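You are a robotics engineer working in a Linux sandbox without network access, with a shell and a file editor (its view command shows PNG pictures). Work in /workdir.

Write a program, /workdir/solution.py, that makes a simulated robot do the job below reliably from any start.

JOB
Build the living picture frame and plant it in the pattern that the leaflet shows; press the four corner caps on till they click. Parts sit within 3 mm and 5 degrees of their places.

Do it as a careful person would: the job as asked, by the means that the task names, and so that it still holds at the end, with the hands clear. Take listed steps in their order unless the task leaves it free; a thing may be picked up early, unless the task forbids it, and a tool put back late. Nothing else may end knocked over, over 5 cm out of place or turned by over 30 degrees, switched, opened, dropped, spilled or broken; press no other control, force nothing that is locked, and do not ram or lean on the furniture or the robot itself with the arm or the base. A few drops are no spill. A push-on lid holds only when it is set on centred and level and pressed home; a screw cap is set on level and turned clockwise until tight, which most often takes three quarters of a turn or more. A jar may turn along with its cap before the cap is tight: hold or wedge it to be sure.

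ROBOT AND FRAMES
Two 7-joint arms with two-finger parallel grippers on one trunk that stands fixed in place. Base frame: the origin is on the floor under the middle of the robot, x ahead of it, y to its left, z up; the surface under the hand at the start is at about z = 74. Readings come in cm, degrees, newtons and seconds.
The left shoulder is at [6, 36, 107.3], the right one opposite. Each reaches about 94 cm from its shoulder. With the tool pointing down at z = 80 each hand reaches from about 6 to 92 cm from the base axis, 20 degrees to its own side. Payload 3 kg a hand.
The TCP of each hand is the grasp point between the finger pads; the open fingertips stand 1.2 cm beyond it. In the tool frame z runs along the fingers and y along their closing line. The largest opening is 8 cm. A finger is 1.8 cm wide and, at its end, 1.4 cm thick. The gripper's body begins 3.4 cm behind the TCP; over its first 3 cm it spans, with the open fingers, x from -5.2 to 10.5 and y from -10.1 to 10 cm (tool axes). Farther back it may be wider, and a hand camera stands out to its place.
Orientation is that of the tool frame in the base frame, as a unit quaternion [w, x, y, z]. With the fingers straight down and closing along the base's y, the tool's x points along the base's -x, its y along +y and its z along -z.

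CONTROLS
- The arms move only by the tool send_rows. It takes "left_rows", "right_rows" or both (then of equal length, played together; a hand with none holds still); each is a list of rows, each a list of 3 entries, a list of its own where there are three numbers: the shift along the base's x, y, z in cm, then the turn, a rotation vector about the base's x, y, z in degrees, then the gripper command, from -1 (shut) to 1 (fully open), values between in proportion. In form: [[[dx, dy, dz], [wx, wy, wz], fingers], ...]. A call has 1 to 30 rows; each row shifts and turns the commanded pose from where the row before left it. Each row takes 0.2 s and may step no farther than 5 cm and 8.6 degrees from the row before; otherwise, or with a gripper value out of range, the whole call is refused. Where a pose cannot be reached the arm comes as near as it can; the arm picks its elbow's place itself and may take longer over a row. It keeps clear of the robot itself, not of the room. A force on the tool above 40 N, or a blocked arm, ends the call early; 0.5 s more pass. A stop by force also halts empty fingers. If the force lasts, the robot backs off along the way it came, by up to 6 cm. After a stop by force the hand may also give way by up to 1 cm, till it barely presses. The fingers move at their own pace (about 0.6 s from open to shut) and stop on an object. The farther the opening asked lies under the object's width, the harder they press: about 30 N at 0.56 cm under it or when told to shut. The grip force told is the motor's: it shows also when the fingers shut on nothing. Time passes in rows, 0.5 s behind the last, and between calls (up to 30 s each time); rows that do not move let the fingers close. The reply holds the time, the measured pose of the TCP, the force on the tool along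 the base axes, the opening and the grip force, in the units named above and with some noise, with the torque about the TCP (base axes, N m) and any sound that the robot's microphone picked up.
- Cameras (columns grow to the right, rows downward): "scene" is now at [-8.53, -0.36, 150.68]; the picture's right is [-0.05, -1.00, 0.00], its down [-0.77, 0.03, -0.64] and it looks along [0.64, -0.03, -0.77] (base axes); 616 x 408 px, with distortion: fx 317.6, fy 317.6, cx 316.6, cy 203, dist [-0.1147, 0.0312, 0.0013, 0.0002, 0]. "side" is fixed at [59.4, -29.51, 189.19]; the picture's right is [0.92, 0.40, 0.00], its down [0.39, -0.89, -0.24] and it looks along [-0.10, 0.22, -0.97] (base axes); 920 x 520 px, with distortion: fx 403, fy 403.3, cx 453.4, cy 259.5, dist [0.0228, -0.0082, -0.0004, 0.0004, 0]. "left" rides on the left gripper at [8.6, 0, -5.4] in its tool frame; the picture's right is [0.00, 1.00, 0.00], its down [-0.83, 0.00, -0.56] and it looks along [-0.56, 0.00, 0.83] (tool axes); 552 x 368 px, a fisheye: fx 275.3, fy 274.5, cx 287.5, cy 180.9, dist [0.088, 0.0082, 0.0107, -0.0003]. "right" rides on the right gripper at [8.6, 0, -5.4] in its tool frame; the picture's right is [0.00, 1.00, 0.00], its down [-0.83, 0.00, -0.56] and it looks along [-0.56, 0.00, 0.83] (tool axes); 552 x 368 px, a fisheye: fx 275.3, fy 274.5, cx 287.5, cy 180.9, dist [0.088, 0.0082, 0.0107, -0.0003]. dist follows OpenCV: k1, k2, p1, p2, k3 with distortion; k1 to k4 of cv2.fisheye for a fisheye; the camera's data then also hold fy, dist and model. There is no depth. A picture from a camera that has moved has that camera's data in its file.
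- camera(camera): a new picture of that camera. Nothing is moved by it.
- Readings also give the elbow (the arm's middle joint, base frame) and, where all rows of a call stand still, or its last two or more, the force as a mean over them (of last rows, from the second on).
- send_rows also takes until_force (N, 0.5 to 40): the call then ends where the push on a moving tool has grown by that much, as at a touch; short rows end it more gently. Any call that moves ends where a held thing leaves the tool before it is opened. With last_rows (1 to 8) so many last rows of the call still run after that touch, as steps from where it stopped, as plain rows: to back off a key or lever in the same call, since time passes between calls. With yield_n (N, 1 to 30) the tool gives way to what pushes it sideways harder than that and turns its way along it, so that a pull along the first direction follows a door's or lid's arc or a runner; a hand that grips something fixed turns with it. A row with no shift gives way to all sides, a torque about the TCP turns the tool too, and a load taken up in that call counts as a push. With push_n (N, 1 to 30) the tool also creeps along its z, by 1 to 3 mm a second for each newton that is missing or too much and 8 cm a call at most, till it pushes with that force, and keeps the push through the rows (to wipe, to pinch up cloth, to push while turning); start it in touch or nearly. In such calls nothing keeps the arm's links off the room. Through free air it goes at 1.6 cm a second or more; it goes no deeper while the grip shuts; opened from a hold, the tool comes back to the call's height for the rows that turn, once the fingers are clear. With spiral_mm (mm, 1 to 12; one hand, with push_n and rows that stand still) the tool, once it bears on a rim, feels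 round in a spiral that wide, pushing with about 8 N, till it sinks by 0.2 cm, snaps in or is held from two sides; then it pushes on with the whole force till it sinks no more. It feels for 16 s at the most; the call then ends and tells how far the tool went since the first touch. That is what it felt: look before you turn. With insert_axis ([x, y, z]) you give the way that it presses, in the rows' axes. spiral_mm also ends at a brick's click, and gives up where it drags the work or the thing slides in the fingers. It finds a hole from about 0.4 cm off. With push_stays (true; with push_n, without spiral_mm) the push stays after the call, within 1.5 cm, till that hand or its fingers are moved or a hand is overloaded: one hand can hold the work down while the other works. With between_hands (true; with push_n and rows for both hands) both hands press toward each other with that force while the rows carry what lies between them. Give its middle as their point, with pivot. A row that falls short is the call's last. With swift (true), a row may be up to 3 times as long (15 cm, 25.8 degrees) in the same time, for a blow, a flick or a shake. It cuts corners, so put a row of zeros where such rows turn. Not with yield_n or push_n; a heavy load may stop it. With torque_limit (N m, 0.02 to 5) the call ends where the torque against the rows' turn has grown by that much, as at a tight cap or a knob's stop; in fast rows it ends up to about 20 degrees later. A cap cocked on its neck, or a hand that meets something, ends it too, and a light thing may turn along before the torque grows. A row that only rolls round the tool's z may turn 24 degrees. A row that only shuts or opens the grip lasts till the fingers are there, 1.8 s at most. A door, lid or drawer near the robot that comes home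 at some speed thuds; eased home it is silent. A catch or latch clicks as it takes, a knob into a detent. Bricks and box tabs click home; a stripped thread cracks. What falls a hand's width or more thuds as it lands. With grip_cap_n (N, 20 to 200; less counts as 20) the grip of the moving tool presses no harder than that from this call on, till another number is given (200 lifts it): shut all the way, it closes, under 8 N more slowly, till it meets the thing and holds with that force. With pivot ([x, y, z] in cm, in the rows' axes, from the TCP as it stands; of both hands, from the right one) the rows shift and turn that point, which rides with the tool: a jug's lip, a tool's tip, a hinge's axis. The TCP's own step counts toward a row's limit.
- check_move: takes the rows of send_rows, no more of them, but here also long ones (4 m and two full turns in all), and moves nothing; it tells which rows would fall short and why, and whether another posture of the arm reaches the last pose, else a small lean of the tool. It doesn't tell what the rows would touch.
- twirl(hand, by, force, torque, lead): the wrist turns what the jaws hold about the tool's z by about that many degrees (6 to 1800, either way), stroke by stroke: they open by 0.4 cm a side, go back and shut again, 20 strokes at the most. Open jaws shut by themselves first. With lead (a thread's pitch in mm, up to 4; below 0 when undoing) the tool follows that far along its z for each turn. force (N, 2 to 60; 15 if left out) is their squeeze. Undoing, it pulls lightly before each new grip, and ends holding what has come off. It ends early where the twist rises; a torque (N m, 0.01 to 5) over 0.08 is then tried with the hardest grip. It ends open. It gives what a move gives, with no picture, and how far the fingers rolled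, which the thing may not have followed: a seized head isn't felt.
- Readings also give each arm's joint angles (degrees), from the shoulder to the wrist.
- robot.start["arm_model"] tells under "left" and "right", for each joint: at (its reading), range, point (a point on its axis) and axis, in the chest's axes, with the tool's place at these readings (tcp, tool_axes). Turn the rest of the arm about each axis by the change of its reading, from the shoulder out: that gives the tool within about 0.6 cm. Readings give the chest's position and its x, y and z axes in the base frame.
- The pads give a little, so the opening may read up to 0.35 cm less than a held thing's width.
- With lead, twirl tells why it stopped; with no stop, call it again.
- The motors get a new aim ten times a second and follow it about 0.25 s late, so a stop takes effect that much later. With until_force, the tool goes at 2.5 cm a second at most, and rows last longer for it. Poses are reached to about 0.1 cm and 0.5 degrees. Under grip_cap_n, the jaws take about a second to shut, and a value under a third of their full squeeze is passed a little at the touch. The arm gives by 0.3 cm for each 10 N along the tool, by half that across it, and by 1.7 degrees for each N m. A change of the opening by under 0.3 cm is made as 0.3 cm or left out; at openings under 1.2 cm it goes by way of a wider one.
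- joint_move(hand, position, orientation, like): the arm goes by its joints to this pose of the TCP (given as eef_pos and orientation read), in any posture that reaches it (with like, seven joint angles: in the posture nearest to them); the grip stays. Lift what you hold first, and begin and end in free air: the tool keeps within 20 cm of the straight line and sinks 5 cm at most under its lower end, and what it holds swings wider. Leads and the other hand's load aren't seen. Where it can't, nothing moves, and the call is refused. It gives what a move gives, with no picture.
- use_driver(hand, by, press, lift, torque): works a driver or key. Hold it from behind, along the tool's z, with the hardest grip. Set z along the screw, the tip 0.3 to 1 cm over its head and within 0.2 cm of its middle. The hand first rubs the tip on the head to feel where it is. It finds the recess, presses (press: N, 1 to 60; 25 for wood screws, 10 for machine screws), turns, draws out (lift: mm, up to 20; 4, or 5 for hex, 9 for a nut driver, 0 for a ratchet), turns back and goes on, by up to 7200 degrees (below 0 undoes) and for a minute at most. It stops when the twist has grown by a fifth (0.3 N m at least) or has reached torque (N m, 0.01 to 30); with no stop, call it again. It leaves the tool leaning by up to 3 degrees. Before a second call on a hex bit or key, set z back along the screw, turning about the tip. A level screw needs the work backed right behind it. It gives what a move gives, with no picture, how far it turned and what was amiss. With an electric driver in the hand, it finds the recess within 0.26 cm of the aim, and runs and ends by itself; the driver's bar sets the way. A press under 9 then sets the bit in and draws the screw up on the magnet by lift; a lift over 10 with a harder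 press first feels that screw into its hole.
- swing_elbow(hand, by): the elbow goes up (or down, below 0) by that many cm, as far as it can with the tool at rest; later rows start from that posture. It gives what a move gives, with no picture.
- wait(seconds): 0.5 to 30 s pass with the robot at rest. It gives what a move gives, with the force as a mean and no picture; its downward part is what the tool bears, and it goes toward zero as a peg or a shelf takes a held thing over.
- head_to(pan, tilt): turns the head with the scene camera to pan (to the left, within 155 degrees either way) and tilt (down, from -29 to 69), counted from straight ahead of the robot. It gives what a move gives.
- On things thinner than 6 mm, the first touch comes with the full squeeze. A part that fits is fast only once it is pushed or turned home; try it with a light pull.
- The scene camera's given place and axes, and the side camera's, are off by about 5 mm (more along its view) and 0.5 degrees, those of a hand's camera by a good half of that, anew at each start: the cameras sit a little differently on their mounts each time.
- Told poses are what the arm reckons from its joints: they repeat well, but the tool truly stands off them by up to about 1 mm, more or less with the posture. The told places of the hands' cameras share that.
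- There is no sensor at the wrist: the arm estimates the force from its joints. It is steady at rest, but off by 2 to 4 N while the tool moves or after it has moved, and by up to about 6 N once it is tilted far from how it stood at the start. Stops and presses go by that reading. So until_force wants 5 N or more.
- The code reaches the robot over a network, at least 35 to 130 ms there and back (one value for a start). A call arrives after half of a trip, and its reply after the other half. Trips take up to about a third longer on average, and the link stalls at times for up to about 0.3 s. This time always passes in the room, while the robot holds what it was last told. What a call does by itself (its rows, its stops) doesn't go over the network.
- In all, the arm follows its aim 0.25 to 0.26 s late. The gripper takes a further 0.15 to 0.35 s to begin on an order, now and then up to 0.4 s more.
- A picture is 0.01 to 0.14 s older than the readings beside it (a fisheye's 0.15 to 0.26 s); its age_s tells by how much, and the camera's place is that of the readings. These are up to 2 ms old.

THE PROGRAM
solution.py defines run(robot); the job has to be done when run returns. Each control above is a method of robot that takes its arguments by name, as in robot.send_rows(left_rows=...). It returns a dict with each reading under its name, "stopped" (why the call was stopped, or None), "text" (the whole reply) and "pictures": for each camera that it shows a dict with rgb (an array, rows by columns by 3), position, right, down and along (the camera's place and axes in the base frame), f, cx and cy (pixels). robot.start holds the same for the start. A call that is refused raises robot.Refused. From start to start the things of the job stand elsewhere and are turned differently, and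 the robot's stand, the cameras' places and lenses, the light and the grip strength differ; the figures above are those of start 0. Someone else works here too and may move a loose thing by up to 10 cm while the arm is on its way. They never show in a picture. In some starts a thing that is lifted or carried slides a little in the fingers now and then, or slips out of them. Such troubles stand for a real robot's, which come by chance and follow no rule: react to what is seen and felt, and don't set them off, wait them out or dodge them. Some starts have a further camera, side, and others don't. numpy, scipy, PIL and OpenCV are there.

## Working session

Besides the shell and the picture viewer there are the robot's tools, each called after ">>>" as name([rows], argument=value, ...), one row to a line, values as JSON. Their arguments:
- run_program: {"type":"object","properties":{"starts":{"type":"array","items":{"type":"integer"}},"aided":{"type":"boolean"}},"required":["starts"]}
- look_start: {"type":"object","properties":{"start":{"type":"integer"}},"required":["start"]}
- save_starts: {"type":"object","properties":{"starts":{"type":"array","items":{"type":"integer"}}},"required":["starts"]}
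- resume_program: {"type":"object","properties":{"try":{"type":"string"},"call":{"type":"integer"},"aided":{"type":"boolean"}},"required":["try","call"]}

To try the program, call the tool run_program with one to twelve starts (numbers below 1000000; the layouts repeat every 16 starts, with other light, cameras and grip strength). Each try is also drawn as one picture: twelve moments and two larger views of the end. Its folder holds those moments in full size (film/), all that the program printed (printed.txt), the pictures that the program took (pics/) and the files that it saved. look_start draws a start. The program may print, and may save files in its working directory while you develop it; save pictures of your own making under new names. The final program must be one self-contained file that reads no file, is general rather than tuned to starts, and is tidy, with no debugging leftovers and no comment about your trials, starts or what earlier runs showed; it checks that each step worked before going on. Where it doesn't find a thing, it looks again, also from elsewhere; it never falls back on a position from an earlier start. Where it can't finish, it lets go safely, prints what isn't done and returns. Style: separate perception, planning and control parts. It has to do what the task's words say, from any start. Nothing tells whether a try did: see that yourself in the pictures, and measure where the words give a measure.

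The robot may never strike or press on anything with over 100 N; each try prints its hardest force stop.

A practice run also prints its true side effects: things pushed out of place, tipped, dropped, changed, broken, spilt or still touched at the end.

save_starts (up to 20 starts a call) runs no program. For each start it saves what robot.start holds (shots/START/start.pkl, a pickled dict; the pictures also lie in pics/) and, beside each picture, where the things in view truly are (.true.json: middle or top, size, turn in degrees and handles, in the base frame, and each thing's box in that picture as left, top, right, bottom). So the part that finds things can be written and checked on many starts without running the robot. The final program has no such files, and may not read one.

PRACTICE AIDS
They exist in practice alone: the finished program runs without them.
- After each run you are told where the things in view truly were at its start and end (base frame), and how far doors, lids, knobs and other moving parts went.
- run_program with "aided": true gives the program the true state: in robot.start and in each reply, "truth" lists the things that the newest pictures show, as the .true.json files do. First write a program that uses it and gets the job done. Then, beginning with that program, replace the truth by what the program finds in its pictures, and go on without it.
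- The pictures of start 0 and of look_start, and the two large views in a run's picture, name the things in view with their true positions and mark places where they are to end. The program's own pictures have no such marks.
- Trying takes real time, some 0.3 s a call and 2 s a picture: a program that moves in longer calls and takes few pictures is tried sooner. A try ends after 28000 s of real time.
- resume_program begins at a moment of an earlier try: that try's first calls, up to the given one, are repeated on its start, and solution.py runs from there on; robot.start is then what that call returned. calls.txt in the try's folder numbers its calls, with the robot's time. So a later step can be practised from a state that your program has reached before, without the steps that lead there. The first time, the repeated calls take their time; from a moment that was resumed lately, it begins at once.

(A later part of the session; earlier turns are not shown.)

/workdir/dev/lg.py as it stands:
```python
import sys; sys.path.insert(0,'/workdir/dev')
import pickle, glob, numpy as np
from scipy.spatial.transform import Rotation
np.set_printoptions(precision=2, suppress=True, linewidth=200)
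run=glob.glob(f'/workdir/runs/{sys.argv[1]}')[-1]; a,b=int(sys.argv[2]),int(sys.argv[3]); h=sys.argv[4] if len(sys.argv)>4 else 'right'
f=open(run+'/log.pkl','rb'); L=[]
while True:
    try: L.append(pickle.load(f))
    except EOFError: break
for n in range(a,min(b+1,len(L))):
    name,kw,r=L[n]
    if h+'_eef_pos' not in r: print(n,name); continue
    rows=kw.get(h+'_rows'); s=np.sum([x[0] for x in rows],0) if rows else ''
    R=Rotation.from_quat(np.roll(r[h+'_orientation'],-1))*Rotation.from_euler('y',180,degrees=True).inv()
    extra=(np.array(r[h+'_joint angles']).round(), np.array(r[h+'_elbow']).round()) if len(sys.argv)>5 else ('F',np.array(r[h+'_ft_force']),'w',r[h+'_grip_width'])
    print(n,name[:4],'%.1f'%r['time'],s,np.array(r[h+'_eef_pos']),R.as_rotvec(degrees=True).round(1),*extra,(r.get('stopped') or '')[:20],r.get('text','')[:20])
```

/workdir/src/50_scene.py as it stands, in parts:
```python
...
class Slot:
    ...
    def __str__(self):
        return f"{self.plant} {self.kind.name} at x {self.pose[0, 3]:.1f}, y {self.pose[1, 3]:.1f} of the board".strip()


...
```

View /tmp/a.png

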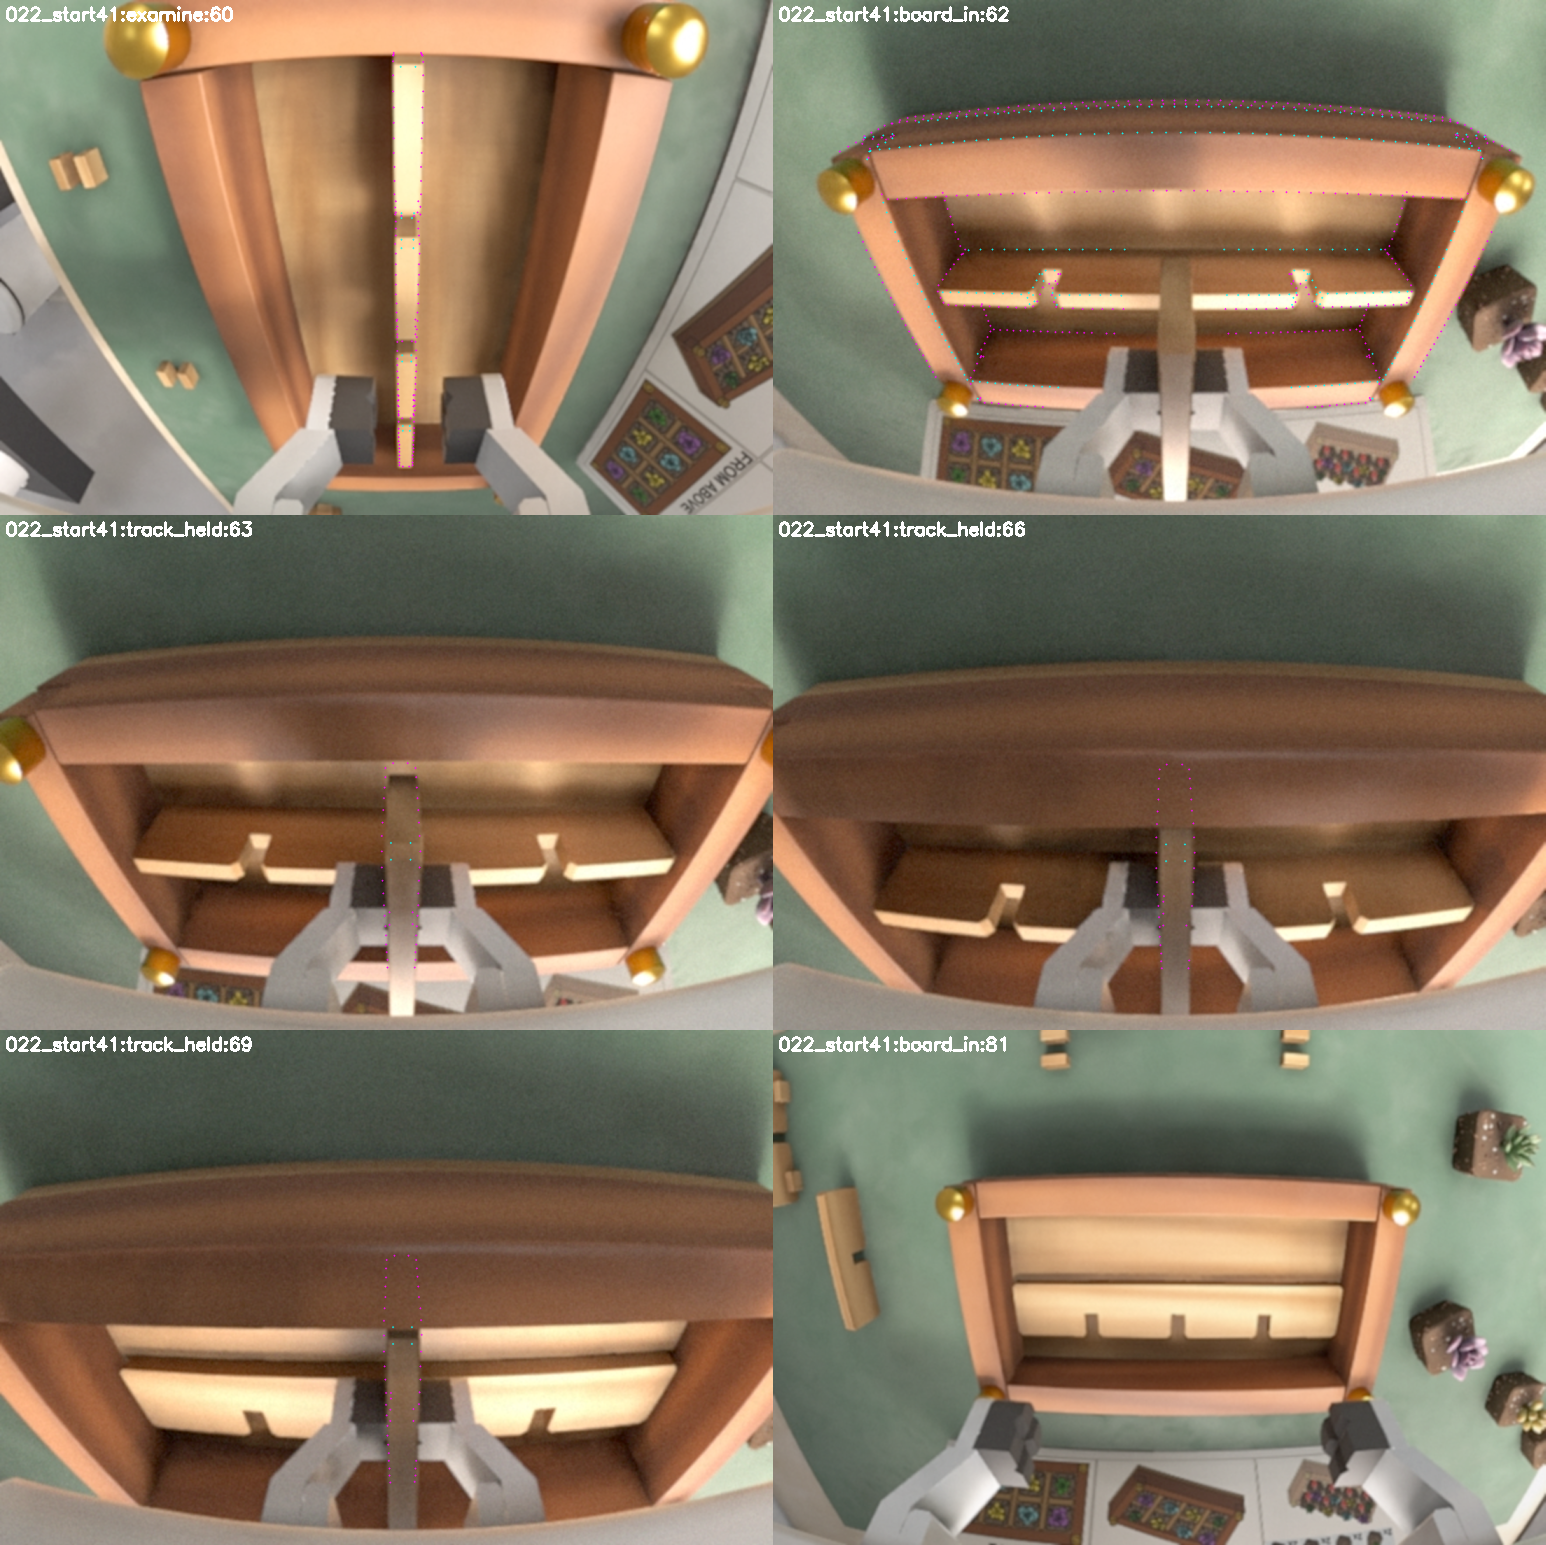

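```bash
cd /workdir && python3 dev/lg.py 022_start41 388 420 right | grep -v camera| cut -c1-140; grep -h "short divider" runs/02[02]_*/trace.txt | grep PLAN | sed 's/.*-> //; s/ of the board//' | cut -c14-100 | sort | uniq -c | sort -rn | head -30
```

```text
388 send 637.4 [12.8  40.61  0.04] [70.21  0.63 85.56] [-0.3 -0.2 -0.7] F [ 0.9 -0.6  0.9] w 0.76  
389 wait 638.7  [70.21  0.6  85.57] [-0.2 -0.2 -0.7] F [ 1.  -0.6  0.8] w 0.76  
391 send 640.9 [-0.12  0.03 -1.34] [70.12  0.68 84.16] [ 0.2 -0.1 -0.7] F [0.7 1.1 1.9] w 0.76  
392 send 642.0 [-0.03 -0.05 -0.33] [70.12  0.65 83.89] [ 0.2 -0.1 -0.7] F [1.1 1.3 2.6] w 0.76  
393 send 643.2 [-0.01 -0.01 -0.46] [70.13  0.62 83.35] [ 0.2 -0.1 -0.7] F [1.5 1.1 2.2] w 0.76  
394 send 644.4 [-0.01  0.   -0.27] [70.08  0.54 83.2 ] [ 0.1 -0.2 -0.7] F [1.1 0.7 2. ] w 0.76  
395 send 646.3 [ 0.    0.   -4.97] [70.07  0.62 82.23] [-0.2 -0.1 -0.7] F [0.9 0.2 1.3] w 0.76 stopped in row 6 (ri 
396 wait 647.6  [70.06  0.59 82.33] [-0.2 -0.6 -0.7] F [0.7 0.  1.2] w 0.76  
397 wait 648.8  [70.06  0.59 82.34] [-0.2 -0.6 -0.7] F [0.5 0.1 1.2] w 0.76  
399 send 654.3 [0. 0. 0.] [69.92  0.6  79.84] [ 0.  -8.9 -1.1] F [0.9 0.5 3.9] w 0.76 stopped in row 4 (ri 
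400 send 656.0 [0.  0.  1.8] [69.95  0.67 81.6 ] [ 0.  -9.1 -1.1] F [0.6 0.4 1.2] w 0.76  
401 wait 657.2  [69.95  0.66 81.58] [ 0.  -8.9 -1.1] F [0.8 0.4 1. ] w 0.76  
403 send 659.5 [0.   0.   2.62] [69.95  0.66 84.24] [ 0.  -8.9 -1.1] F [ 0.8  0.9 -0.2] w 0.76  
404 send 660.7 [ 0.15 -0.03  1.29] [70.09  0.61 85.51] [ 0.  -0.3 -0.3] F [0.5 0.8 0.2] w 0.76  
405 wait 662.0  [70.11  0.61 85.54] [ 0.1 -0.5 -0.3] F [0.5 0.9 0.2] w 0.76  
407 send 664.3 [-0.06  0.02 -1.32] [70.06  0.63 84.23] [ 0.3  0.2 -0.6] F [0.2 0.9 1.3] w 0.76  
408 send 665.5 [-0.01 -0.   -0.41] [70.05  0.62 83.81] [ 0.3 -0.2 -0.6] F [0.5 0.4 0.4] w 0.76  
409 send 666.6 [ 0.    0.   -0.39] [70.04  0.62 83.45] [ 0.3 -0.2 -0.6] F [0.4 1.1 0.5] w 0.76  
410 send 667.6 [ 0.    0.   -0.38] [70.01  0.62 83.06] [ 0.3 -0.2 -0.6] F [1.3 0.2 1.1] w 0.76  
411 send 671.2 [ 0.    0.   -4.84] [70.07  0.67 79.89] [ 0.5 -0.6 -0.6] F [-1.1  0.7  3.2] w 0.76 stopped in row 14 (r 
412 wait 672.5  [69.99  0.64 79.9 ] [ 0.3 -0.2 -0.7] F [0.4 0.2 1.9] w 0.76  
413 wait 673.7  [69.98  0.65 79.9 ] [ 0.3 -0.2 -0.6] F [0.1 0.1 1.9] w 0.76  
415 send 691.4 [0. 0. 0.] [70.04  0.33 79.54] [ 0.6 -0.1 -1.1] F [3.1 0.2 7.1] w 0.76  
416 send 693.0 [0.  0.  1.8] [69.77  0.22 80.81] [ 0.2  0.2 -1.6] F [ 0.5  0.  -0.2] w 0.76  
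417 send 694.3 [0.27 0.11 0.53] [70.09  0.38 81.34] [ 0.7 -0.1 -1.1] F [ 1.1 -1.4 -0.2] w 0.76  
418 wait 695.5  [70.08  0.37 81.33] [ 0.7 -0.1 -1.1] F [ 1.2 -1.1 -0.4] w 0.76  
420 send 698.0 [0.   0.   2.73] [70.09  0.3  84.1 ] [ 0.7 -0.1 -1.1] F [0.2 1.  0.9] w 0.76  
      2  at x 0.0, y 0.0 r c0.5 o3.0 k0 g[-2.1, 0.0, 0.9] yaw 0>-0 tilt 0>0
      2  at x 0.0, y -5.8 r c0.5 o3.0 k0 g[-2.1, 0.0, 0.9] yaw 0>-0 tilt 0>0
      1  at x 0.0, y 5.8 r c8.6 o3.0 k0 g[4.1, 0.0, 2.2] yaw 0>176 tilt 30>30
      1  at x 0.0, y 5.8 r c1.0 o3.0 k0 g[2.3, -0.0, 0.9] yaw -0>-0 tilt 10>10
      1  at x 0.0, y 5.8 r c1.0 o3.0 k0 g[-2.3, 0.0, 0.9] yaw -0>-0 tilt 10>10
      1  at x 0.0, y 5.8 r c0.6 o3.0 k0 g[2.1, 0.0, 0.9] yaw 0>0 tilt 0>0
      1  at x 0.0, y 5.8 r c0.5 o3.0 k0 g[2.1, 0.0, 0.9] yaw 0>0 tilt 0>0
      1  at x 0.0, y 5.8 r c0.5 o3.0 k0 g[2.1, 0.0, 0.9] yaw -0>0 tilt 0>0
      1  at x 0.0, y 5.8 r c0.5 o3.0 k0 g[2.1, -0.0, 0.9] yaw 0>-0 tilt 0>0
      1  at x 0.0, y 5.8 r c0.5 o3.0 k0 g[2.1, -0.0, 0.9] yaw -0>-3 tilt 0>0
      1  at x 0.0, y 5.8 r c0.5 o3.0 k0 g[2.1, -0.0, 0.9] yaw -0>-0 tilt 0>0
      1  at x 0.0, y 5.8 r c0.5 o3.0 k0 g[-2.1, 0.0, 0.9] yaw 0>1 tilt 0>0
      1  at x 0.0, y 5.8 r c0.5 o3.0 k0 g[-2.1, 0.0, 0.9] yaw 0>0 tilt 0>0
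      1  at x 0.0, y 5.8 l c6.3 o3.0 k0 g[-2.3, 0.0, 0.9] yaw 1>-4 tilt 10>10
      1  at x 0.0, y 0.0 r c0.5 o3.0 k0 g[2.1, 0.0, 0.9] yaw 0>0 tilt 0>0
      1  at x 0.0, y 0.0 r c0.5 o3.0 k0 g[2.1, 0.0, 0.9] yaw 0>-0 tilt 0>0
      1  at x 0.0, y 0.0 r c0.5 o3.0 k0 g[2.1, 0.0, 0.9] yaw -0>-3 tilt 0>0
      1  at x 0.0, y 0.0 r c0.5 o3.0 k0 g[2.1, -0.0, 0.9] yaw -0>-1 tilt 0>0
      1  at x 0.0, y 0.0 r c0.5 o3.0 k0 g[2.1, -0.0, 0.9] yaw -0>-0 tilt 0>0
      1  at x 0.0, y 0.0 r c0.5 o3.0 k0 g[-2.1, 0.0, 0.9] yaw 0>0 tilt 0>0
      1  at x 0.0, y 0.0 r c0.4 o3.0 k0 g[2.1, 0.0, 0.9] yaw 0>1 tilt 0>0
      1  at x 0.0, y 0.0 r c0.4 o3.0 k0 g[-2.1, 0.0, 0.9] yaw -0>0 tilt 0>0
      1  at x 0.0, y 0.0 r c0.4 o3.0 k0 g[-2.1, 0.0, 0.9] yaw -0>-0 tilt 0>0
      1  at x 0.0, y 0.0 r c0.3 o3.0 k0 g[-2.1, 0.0, 0.9] yaw 1>-3 tilt 0>0
      1  at x 0.0, y 0.0 l c4.0 o3.0 k0 g[-3.0, 0.0, 0.9] yaw -180>-0 tilt 10>10
      1  at x 0.0, y 0.0 l c3.1 o3.0 k0 g[-2.3, 0.0, 0.9] yaw -0>-0 tilt 10>10
      1  at x 0.0, y 0.0 l c3.1 o3.0 k0 g[-2.1, 0.0, 2.2] yaw -91>-0 tilt 21>0
      1  at x 0.0, y 0.0 l c11.2 o3.8 k-14 g[-3.7, 0.0, 0.9] yaw 1>-0 tilt 17>10
      1  at x 0.0, y -5.8 r c1.3 o3.0 k0 g[-2.3, 0.0, 0.9] yaw 1>-4 tilt 10>10
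      1  at x 0.0, y -5.8 r c0.5 o3.0 k0 g[-2.1, 0.0, 0.9] yaw 0>1 tilt 0>0
```

```bash
cd /workdir; ls; wc -l src/*.py
```

```text
dev
pics
runs
shots
solution.py
src
start0
   176 src/10_geometry.py
   186 src/20_kit.py
   145 src/30_views.py
   158 src/35_fit.py
   147 src/40_bench.py
   201 src/45_find.py
   240 src/50_scene.py
   416 src/60_plan.py
   167 src/70_control.py
   272 src/75_skills.py
   209 src/80_job.py
  2317 total
```

```bash
cd /workdir; cat src/10_geometry.py src/20_kit.py src/30_views.py
```

```text
"""Builds the living picture frame and plants it in the pattern of the leaflet.

The file has five parts: geometry, the kit's models, perception, planning and
control; the job itself comes last. Lengths are in cm, angles in degrees, and a
pose is a 4 x 4 matrix in the robot's base frame unless it says otherwise.
"""
import itertools
from collections import Counter
from contextlib import suppress
from dataclasses import dataclass, field
from functools import cache, cached_property

import cv2
import numpy as np
from scipy.optimize import linear_sum_assignment
from scipy.spatial.transform import Rotation

# ======================================================================
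# Geometry
# ======================================================================

X, Y, Z = np.eye(3)


def unit(vectors):
    return vectors / np.maximum(np.linalg.norm(vectors, axis=-1, keepdims=True), 1e-9)


def make_pose(axes=np.eye(3), place=(0.0, 0.0, 0.0)):
    pose = np.zeros(np.shape(axes)[:-2] + (4, 4))
    pose[..., :3, :3], pose[..., :3, 3], pose[..., 3, 3] = axes, place, 1.0
    return pose


def shift(*place):
    return make_pose(place=np.ravel(place))


def raised(poses, height):
    return shift(0, 0, height) @ poses


def turn(axis, degrees):
    vectors = unit(np.asarray(axis, float)) * np.asarray(degrees, float)[..., None]
    return make_pose(Rotation.from_rotvec(vectors, degrees=True).as_matrix())


def small_motion(steps):
    """The pose for three shifts followed by a rotation vector."""
    steps = np.asarray(steps, float)
    return make_pose(Rotation.from_rotvec(steps[..., 3:], degrees=True).as_matrix(), steps[..., :3])


def rotation_vector(pose):
    return Rotation.from_matrix(pose[..., :3, :3]).as_rotvec(degrees=True)


def inverse(pose):
    return np.linalg.inv(pose)


def carry(pose, points):
    """The points as the pose, or each of several poses, places them."""
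    if pose.ndim == 2:
        return points @ pose[:3, :3].T + pose[:3, 3]
    return points @ pose[:, :3, :3].transpose(0, 2, 1) + pose[:, None, :3, 3]


def angle_between(a, b):
    return np.degrees(np.arccos(np.clip(np.sum(unit(a) * unit(b), axis=-1), -1.0, 1.0)))


def swing(source, target):
    """The least turn that takes one direction into another."""
    axis = np.cross(source, target)
    return turn(axis if np.linalg.norm(axis) > 1e-6 else X, angle_between(source, target))


def turned_in_place(pose, rotation):
    return make_pose(rotation[..., :3, :3] @ pose[..., :3, :3], pose[..., :3, 3])


def distance(a, b):
    return float(np.linalg.norm(a[:3, 3] - b[:3, 3]))


def small_size(motion):
    """One measure for a small motion, in which 10 degrees count as much as 1 cm."""
    return float(np.linalg.norm(motion[:3, 3]) + np.linalg.norm(rotation_vector(motion)) / 10)


class Boxes:
    """A set of oriented boxes, the stand-in for anything solid."""

    def __init__(self, poses=(), halves=()):
        self.poses = np.reshape(np.asarray(poses, float), (-1, 4, 4))
        self.halves = np.reshape(np.asarray(halves, float), (-1, 3))

    @classmethod
    def spanning(cls, *spans):
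        """Boxes along the axes, each given as (x0, x1, y0, y1, z0, z1)."""
        spans = np.reshape(spans, (-1, 3, 2))
        return cls([shift(span.mean(1)) for span in spans], np.abs(np.diff(spans)) / 2)

    @classmethod
    def union(cls, sets):
        return sum(sets, cls())

    def __add__(self, other):
        return Boxes(np.concatenate([self.poses, other.poses]), np.concatenate([self.halves, other.halves]))

    def moved(self, pose):
        return Boxes(pose @ self.poses, self.halves)

    def grown(self, margin):
        return Boxes(self.poses, np.maximum(self.halves + margin, 0.01))

    def near(self, point, radius):
        keep = np.linalg.norm(np.maximum(np.abs(self.local(point[None])[:, 0]) - self.halves, 0), axis=1) < radius
        return Boxes(self.poses[keep], self.halves[keep])

    def local(self, points):
        """The points in every box's own frame: boxes x points x 3."""
        return (points[None] - self.poses[:, None, :3, 3]) @ self.poses[:, :3, :3]

    def corners(self):
        signs = np.array(list(itertools.product((-1, 1), repeat=3)))
        return carry(self.poses, signs * self.halves[:, None])

    def pieces(self, length):
        """The same solid, cut into boxes that are no longer than this."""
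        poses, halves = [], []
        for pose, half in zip(self.poses, self.halves):
            counts = np.ceil(2 * half / length).astype(int)
            for index in np.ndindex(*counts):
                poses.append(pose @ shift((2 * np.array(index) + 1 - counts) * half / counts))
                halves.append(half / counts)
        return Boxes(poses, halves)

    def contain(self, points):
        inside = np.zeros(len(points), bool)
        for pose, half in zip(self.poses, self.halves):
            inside |= (np.abs((points - pose[:3, 3]) @ pose[:3, :3]) < half).all(1)
        return inside

    def hide(self, eye, points):
        """For each point, whether a box lies between it and the eye."""
        start = self.local(eye[None])
        ray = self.local(points) - start
        ray[np.abs(ray) < 1e-9] = 1e-9
        middle, spread = -start / ray, self.halves[:, None] / np.abs(ray)
        enter, leave = (middle - spread).max(2), (middle + spread).min(2)
        return ((enter < leave) & (enter < 1) & (leave > 0)).any(0)

    def clearance(self, others, poses, enough=2.0):
        """The gap to the other boxes for each pose of these (below 0: they overlap)."""
        result = np.full(len(poses), enough)
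        for own, half in zip(self.poses, self.halves):
            placed = poses @ own
            offsets = others.local(placed[:, :3, 3])
            apart = np.linalg.norm(np.maximum(np.abs(offsets) - others.halves[:, None], 0), axis=2)
            box, row = np.nonzero(apart < np.linalg.norm(half) + enough)
            axes = others.poses[box, :3, :3].transpose(0, 2, 1) @ placed[row, :3, :3]
            np.minimum.at(result, row, separation(others.halves[box], half, axes, offsets[box, row]))
        return result


def separation(half_a, half_b, axes, offset):
    """The widest gap along any separating axis; box b has these axes and this offset in box a's frame."""
    own = np.broadcast_to(np.eye(3), axes.shape)
    theirs = axes.transpose(0, 2, 1)
    crossed = np.cross(own[:, :, None], theirs[:, None]).reshape(-1, 9, 3)
    tests = unit(np.concatenate([own, theirs, crossed], axis=1))
    gaps = np.abs(tests @ offset[:, :, None])[..., 0] - (np.abs(tests) @ half_a[:, :, None])[..., 0]
    gaps -= np.abs(tests @ axes) @ half_b
    return np.where(np.linalg.norm(tests, axis=2) > 0.5, gaps, -np.inf).max(1)
# ======================================================================
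# The kit, the workplace and the hand
# ======================================================================

PIN_X, PIN_Y, PIN_HEIGHT = 6.4, 12.2, 4.95
BOARD_THICKNESS, GROOVE_DEPTH, FRAME_HEIGHT, CELL_PITCH = 1.2, 0.4, 4.0, 5.8
MAT_THICKNESS, WALL_GAP = 0.9, 14.7
LEAFLET_SIZE, LEAFLET_GAP, LEAFLET_LEAN = (42.0, 29.7), 15.3, 30.0


def outline_edges(rings, spacing):
    """Samples the edges of the solid that these closed rings span.

    Each row holds a point, the edge's direction and the normals of the two faces that meet there.
    """
    rings = np.asarray(rings, float)
    ahead = np.roll(rings, -1, axis=1)
    axis = unit(np.cross(rings[0], ahead[0]).sum(0))
    if axis @ (rings[-1] - rings[0]).mean(0) < 0:
        return outline_edges(rings[::-1], spacing)
    walls = unit(np.cross(ahead[:-1] - rings[:-1] + ahead[1:] - rings[1:], rings[1:] - rings[:-1]))
    lid = np.broadcast_to(axis, walls[:1].shape)
    faces = np.concatenate([-lid, walls, lid])
    edges = [(rings, ahead, faces[:-1], faces[1:]), (rings[:-1], rings[1:], walls, np.roll(walls, 1, axis=1))]
    rows = []
    for group in edges:
        for start, end, first, second in zip(*(part.reshape(-1, 3) for part in group)):
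            count = max(1, round(np.linalg.norm(end - start) / spacing))
            rows += [(start + (end - start) * (i + 0.5) / count, unit(end - start), first, second)
                     for i in range(count)]
    return np.array(rows)


def marking_edges(ring, normal, spacing):
    """Samples a closed line that lies in a face, such as the rim of a hole."""
    rows = []
    for start, end in zip(ring, np.roll(ring, -1, axis=0)):
        count = max(1, round(np.linalg.norm(end - start) / spacing))
        rows += [(start + (end - start) * (i + 0.5) / count, unit(end - start), normal, normal) for i in range(count)]
    return np.array(rows)


def circle(radius, x, y, z, count=16):
    angles = np.arange(count) * 2 * np.pi / count
    return np.stack([x + radius * np.cos(angles), y + radius * np.sin(angles), np.full(count, z)], axis=1)


def rectangle(half_x, half_y, z):
    return np.array([(-half_x, -half_y, z), (half_x, -half_y, z), (half_x, half_y, z), (-half_x, half_y, z)])


def rounded_square(half, radius, z):
    angles = np.radians([quarter * 90 + step * 30 for quarter in range(4) for step in range(4)])
    centres = np.repeat([(1, 1), (-1, 1), (-1, -1), (1, -1)], 4, axis=0) * (half - radius)
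    return np.c_[centres + radius * np.c_[np.cos(angles), np.sin(angles)], np.full(16, z)]


def round_block(radius, bottom, top):
    return Boxes.union(Boxes.spanning((-radius, radius, -0.55 * radius, 0.55 * radius, bottom, top)).moved(turn(Z, angle))
                       for angle in (0, 60, 120))


def slat_edges(half_profile, thickness, holes=()):
    """A slat along x, from the half of its side view at positive x, listed from the bottom up."""
    profile = list(half_profile) + [(-x, z) for x, z in reversed(half_profile)]
    rings = [[(x, y, z) for x, z in profile] for y in (-thickness / 2, thickness / 2)]
    rims = [marking_edges(circle(0.39, side * x, 0, z, 12), Z * facing, 1.0)
            for x, z, facing in holes for side in (-1, 1)]
    return np.concatenate([outline_edges(rings, 0.45), *rims])


@dataclass(eq=False)
class Kind:
    """A sort of part. Its frame has x along its length and z up, as it sits in the finished picture."""
    name: str
    materials: tuple
    count: int
    edges: np.ndarray
    body: Boxes
    bites: tuple          # how far the fingertips may reach down it, the best first
    entry: float          # how far over its seat it may first touch something
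    symmetry: int = 2
    rounding: float = 0.0
    crown: Boxes = field(default_factory=Boxes)
    bearing: Boxes = None  # where flat pads get a hold on it, if that is not all of its body

    @cached_property
    def solid(self):
        return self.body + self.crown

    @cached_property
    def half(self):
        return np.abs(self.edges[:, 0]).max((0,))

    @cached_property
    def core(self):
        """Boxes that lie inside the body and may hide its edges."""
        return self.body.grown(-0.13) if self.is_slat else Boxes()

    @property
    def is_slat(self):
        return self.symmetry == 2

    @cached_property
    def rests(self):
        """The ways in which the part may lie: upright, on its side and upside down."""
        return np.array([turn(X, angle) for angle in (0, 90, 180)])

    def depth(self, poses):
        """How far the part's lowest point lies under its middle."""
        return -(poses[..., 2, :3] @ self.edges[::2, 0].T).min(-1)

    @cached_property
    def twins(self):
        """The turns that leave the part looking the same."""
        return np.array([turn(Z, 360 * k / self.symmetry) for k in range(self.symmetry)])


def notch(middle):
    return [(middle + 0.65, 1.9), (middle + 0.45, 1.7), (middle + 0.45, 0.2),
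            (middle - 0.45, 0.2), (middle - 0.45, 1.7), (middle - 0.65, 1.9)]


LONG_SIDE = Kind(
    "long side", ("red",), 2,
    slat_edges([(13.2, -2), (13.2, 0), (11.2, 0), (11.2, 2)], 2.0, [(PIN_Y, 0, 1), (PIN_Y, -2, -1)]),
    Boxes.spanning((-13.2, 13.2, -1, 1, -2, 0), (-11.2, 11.2, -1, 1, -2, 2)), (2.3, 1.7, 0.95), 4.95, rounding=0.1)
SHORT_SIDE = Kind(
    "short side", ("red",), 2,
    slat_edges([(5.4, -2), (5.4, 0), (7.4, 0), (7.4, 2)], 2.0, [(PIN_X, 2, 1), (PIN_X, 0, -1)]),
    Boxes.spanning((-7.4, 7.4, -1, 1, 0, 2), (-5.4, 5.4, -1, 1, -2, 2)), (2.3, 1.7, 0.95), 2.95, rounding=0.1)
LONG_DIVIDER = Kind(
    "long divider", ("pale",), 1,
    slat_edges([(11.05, -1.9), (11.15, -1.8), (11.15, 1.65), (10.9, 1.9), *notch(CELL_PITCH), *notch(0)[:3]], 0.8),
    Boxes.spanning((-11.15, 11.15, -0.4, 0.4, -1.9, 0.2),
                   *[(side * a, side * b, -0.4, 0.4, -1.9, 1.9) for a, b in ((0.45, 5.35), (6.25, 11.15))
                     for side in (-1, 1)]), (2.2, 1.6, 0.65), 4.4)
SHORT_DIVIDER = Kind(
    "short divider", ("pale",), 3,
    slat_edges([(0.45, 0), (0.45, -1.5), (0.65, -1.7), (5.15, -1.7), (5.3, -1.55), (5.3, 1.45), (5.05, 1.7)], 0.8),
    Boxes.spanning((-5.3, 5.3, -0.4, 0.4, 0, 1.7),
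                   *[(side * 0.45, side * 5.3, -0.4, 0.4, -1.7, 1.7) for side in (-1, 1)]), (2.0, 1.5, 0.65), 4.0)
CAP = Kind(
    "cap", ("brass", "gold"), 4,
    outline_edges([circle(radius, 0, 0, z, 24) for radius, z in ((0.88, -0.76), (0.88, 0.44), (0.65, 0.64), (0.25, 0.76))],
                  0.25),
    round_block(0.85, -0.74, 0.74), (1.2, 1.4, 0.95), 0.95, symmetry=24,
    bearing=Boxes.spanning((-0.12, 0.12, -0.9, 0.9, -0.76, 0.44), (-0.25, 0.25, -0.25, 0.25, -0.76, 0.76)))
PLUG = Kind(
    "plug", ("soil",), 8,
    outline_edges([rounded_square(half, 0.6, z) for half, z in ((1.85, -1.5), (2.04, -1.32), (2.27, 1.26), (2.18, 1.5))], 0.3),
    Boxes.spanning((-2.22, 2.22, -1.85, 1.85, -1.45, 1.5), (-1.85, 1.85, -2.22, 2.22, -1.45, 1.5)),
    (0.9, 2.2), 4.0, symmetry=4,
    crown=Boxes.spanning((-0.5, 0.5, -0.5, 0.5, 1.5, 2.5)) + round_block(1.85, 2.2, 3.4) + round_block(1.35, 3.0, 4.45))
KINDS = (LONG_SIDE, SHORT_SIDE, CAP, LONG_DIVIDER, SHORT_DIVIDER, PLUG)

# The board's frame lies in the middle of its top, with x towards the leaflet and y to the left.
PINS = [(x * PIN_X, y * PIN_Y) for x in (1, -1) for y in (1, -1)]
CELLS = [(x * CELL_PITCH, y * CELL_PITCH) for x in (0.5, -0.5) for y in (1.5, 0.5, -0.5, -1.5)]
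BOARD = Kind(
    "base board", ("pale",), 1,
    np.concatenate([outline_edges([rectangle(7.4, 13.2, z) for z in (-BOARD_THICKNESS, 0)], 0.5),
                    marking_edges(rectangle(0.45, 11.2, 0), Z, 0.7)]),
    Boxes.spanning((-7.4, 7.4, -13.2, 13.2, -BOARD_THICKNESS, 0)), (), 0.0,
    crown=Boxes.spanning(*[(x - 0.3, x + 0.3, y - 0.3, y + 0.3, 0, PIN_HEIGHT) for x, y in PINS]))

# The hand in the tool's frame.
FINGERTIP = 1.2
CAMERA_MOUNT = make_pose(np.array([(0, 1, 0), (-0.8274, 0, -0.5616), (-0.5616, 0, 0.8274)]).T, (8.6, 0, -5.4))
POINTING_DOWN = turn(Y, 180)
PALM = Boxes.spanning((-2.3, 2.3, -10.2, 10.2, -7.0, -3.4), (-3.2, 3.2, -10.4, 10.4, -11.5, -6.5),
                      (-5.2, -2.0, -1.9, 1.9, -8.1, -4.2))
CAMERA_BODY = Boxes.spanning((7.3, 11.3, -1.7, 1.7, -8.4, -4.6), (3.0, 8.0, -1.0, 1.0, -10.0, -6.3))
WRIST = Boxes.spanning((-6.5, 6.5, -8.5, 8.5, -15.0, -10.5), (-5.5, 5.5, -5.5, 5.5, -29.0, -15.0))


def fingers(opening):
    inner = opening / 2
    one = Boxes.spanning((-0.9, 0.9, inner, inner + 1.45, -0.8, FINGERTIP),
                         (-1.05, 1.05, inner + 1.0, inner + 2.65, -3.5, -2.3))
    one += Boxes([shift(0, inner + 1.56, -0.72) @ turn(X, 19.4)], [(0.95, 0.5, 1.85)])
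    return one + one.moved(turn(Z, 180))


def hand_boxes(opening):
    return fingers(opening) + PALM + CAMERA_BODY + WRIST
# ======================================================================
# Perception: pictures
# ======================================================================


# A colour is the log of red over green, of blue over green, and of green, each less that of the mat.
# Per material: its mean, and its spread towards grey, round grey and in brightness.
GREY = np.array([0.23, 0.10])
MATERIALS = {
    "mat": ((0.0, 0.0, 0.0), (0.045, 0.035, 0.5)),
    "table": ((0.275, 0.04, 0.55), (0.04, 0.025, 0.45)),
    "grey": ((0.22, 0.10, -0.3), (0.04, 0.04, 1.0)),
    "red": ((0.66, -0.22, -0.5), (0.08, 0.045, 0.55)),
    "pale": ((0.465, -0.235, 0.15), (0.06, 0.035, 0.45)),
    "soil": ((0.43, -0.11, -0.85), (0.06, 0.045, 0.5)),
    "brass": ((0.40, -0.80, -0.6), (0.25, 0.09, 0.8)),
    "gold": ((0.36, -0.42, 0.05), (0.12, 0.04, 0.35)),
    "green": ((-0.01, -0.19, -0.2), (0.09, 0.04, 0.35)),
    "blue": ((0.15, 0.13, 0.0), (0.06, 0.035, 0.35)),
    "purple": ((0.43, 0.32, -0.35), (0.06, 0.04, 0.4)),
}
PLANTS = ("gold", "green", "blue", "purple")
BACKGROUND = ("mat", "table", "grey")


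def colour_of(rgb):
    logs = np.log(rgb + 1.0)
    return np.stack([logs[..., 0] - logs[..., 1], logs[..., 2] - logs[..., 1], logs[..., 1]], axis=-1)


def likelihood(colours, material):
    mean, spread = MATERIALS[material]
    a, b = unit(mean[:2] - GREY)
    sheen = 0.25 * np.linalg.norm(mean[:2] - GREY)  # the brighter a surface looks, the greyer
    axes = np.array([(a, -b, 0), (b, a, 0), (sheen, 0, 1)]) / spread
    squares = np.square((colours - np.float32(mean)) @ axes.astype(np.float32)).sum(-1)
    return (1 + squares / 8) ** -5.5 / np.float32(np.prod(spread))


class Eye:
    """What is known of one camera: how it really sits on its mount, and how it renders the mat's colour."""

    def __init__(self):
        self.correction = np.eye(4)
        self.mat_colour = np.zeros(3)


class View:
    """One picture. For a hand's camera it also keeps the tool's pose and the fingers' opening."""

    def __init__(self, picture, eye, tool_place=None, opening=8.0):
        self.rgb = np.asarray(picture["rgb"])
        self.eye = eye
        self.focal = np.array([picture["f"], picture.get("fy", picture["f"])], float)
        self.centre = np.array([picture["cx"], picture["cy"]], float)
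        self.distortion = np.r_[picture.get("dist", ()), np.zeros(5)][:5]
        self.fisheye = picture.get("model") == "fisheye"
        axes = Rotation.from_matrix(np.array([picture[name] for name in ("right", "down", "along")]).T).as_matrix()
        self.told = make_pose(axes, picture["position"])
        self.tool, self.cover = None, Boxes()
        if tool_place is not None:
            self.tool = make_pose((self.told @ inverse(CAMERA_MOUNT))[:3, :3], tool_place)
            self.told = self.tool @ CAMERA_MOUNT
            self.cover = (fingers(opening + 0.45).grown(0.15) + PALM.grown(0.3)).moved(self.tool)

    @property
    def pose(self):
        return self.told @ self.eye.correction

    def lens(self, points):
        """Pixels of points that are given in the camera's frame."""
        k = self.distortion
        if self.fisheye:
            radius = np.hypot(points[..., 0], points[..., 1]) + 1e-9
            angle = np.minimum(np.arctan2(radius, points[..., 2]), 1.6)
            square = angle * angle
            scale = angle * (1 + square * (k[0] + square * (k[1] + square * (k[2] + square * k[3])))) / radius
            return points[..., :2] * scale[..., None] * self.focal + self.centre
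        x, y = np.moveaxis(points[..., :2] / np.maximum(points[..., 2:], 1e-3), -1, 0)
        square = np.minimum(x * x + y * y, 2.0)
        scale = 1 + square * (k[0] + square * (k[1] + square * k[4]))
        bent = (x * scale + 2 * k[2] * x * y + k[3] * (square + 2 * x * x),
                y * scale + k[2] * (square + 2 * y * y) + 2 * k[3] * x * y)
        return np.stack(bent, axis=-1) * self.focal + self.centre

    def project(self, points):
        return self.lens(carry(inverse(self.pose), points))

    def frames(self, pixels, border=2):
        return ((pixels >= border) & (pixels <= np.array(self.rgb.shape[1::-1]) - 1 - border)).all(-1)

    def shows(self, points, blockers=Boxes()):
        return self.frames(self.project(points)) & ~(self.cover + blockers).hide(self.pose[:3, 3], points)

    def silhouette(self, boxes):
        """The pixels that these boxes cover."""
        mask = np.zeros(self.rgb.shape[:2], np.uint8)
        for corners in self.project(boxes.pieces(5.0).corners()):
            if self.frames(corners, -60).any():
                cv2.fillConvexPoly(mask, cv2.convexHull(np.round(corners).astype(np.int32)), 1)
        return mask > 0

    @cached_property
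    def unobstructed(self):
        return ~self.silhouette(self.cover)

    def smooth(self, sigma):
        return cv2.GaussianBlur(self.rgb.astype(np.float32), (0, 0), sigma)

    @cached_property
    def sharp(self):
        return self.smooth(0.7)

    def colours(self):
        return colour_of(self.smooth(0.9)) - self.eye.mat_colour.astype(np.float32)

    @cached_property
    def shares(self):
        colours = self.colours()
        odds = np.array([likelihood(colours, material) for material in MATERIALS])
        return dict(zip(MATERIALS, np.uint8(255 * odds / odds.sum(0))))

    def material(self, *names):
        """For each pixel, the chance that it shows one of these materials."""
        return sum(self.shares[name].astype(np.float32) for name in names) / 255

    @cached_property
    def grain(self):
        """How steep a change in brightness the picture's noise alone makes."""
        return float(np.median(np.linalg.norm(np.diff(self.sharp[::4], axis=1), axis=2)))


def sample(image, pixels):
    """The image's values at these pixels, of any shape."""
    flat = pixels.reshape(-1, 2).astype(np.float32)
    padded = np.zeros((-(-len(flat) // 1024) * 1024 or 1024, 2), np.float32)
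    padded[:len(flat)] = np.clip(flat, -1e4, 1e4)
    values = cv2.remap(image, padded.reshape(-1, 1024, 2), None, cv2.INTER_LINEAR, borderMode=cv2.BORDER_REPLICATE)
    return values.reshape(len(padded), -1)[:len(flat)].reshape(pixels.shape[:-1] + image.shape[2:])


def plane_grid(pose, half_x, half_y, step):
    """Points of the pose's x-y plane; rows run along x and columns along y."""
    x, y = np.meshgrid(np.arange(-half_x, half_x + 1e-6, step), np.arange(-half_y, half_y + 1e-6, step), indexing="ij")
    return carry(pose, np.stack([x, y, np.zeros_like(x)], axis=-1))
```

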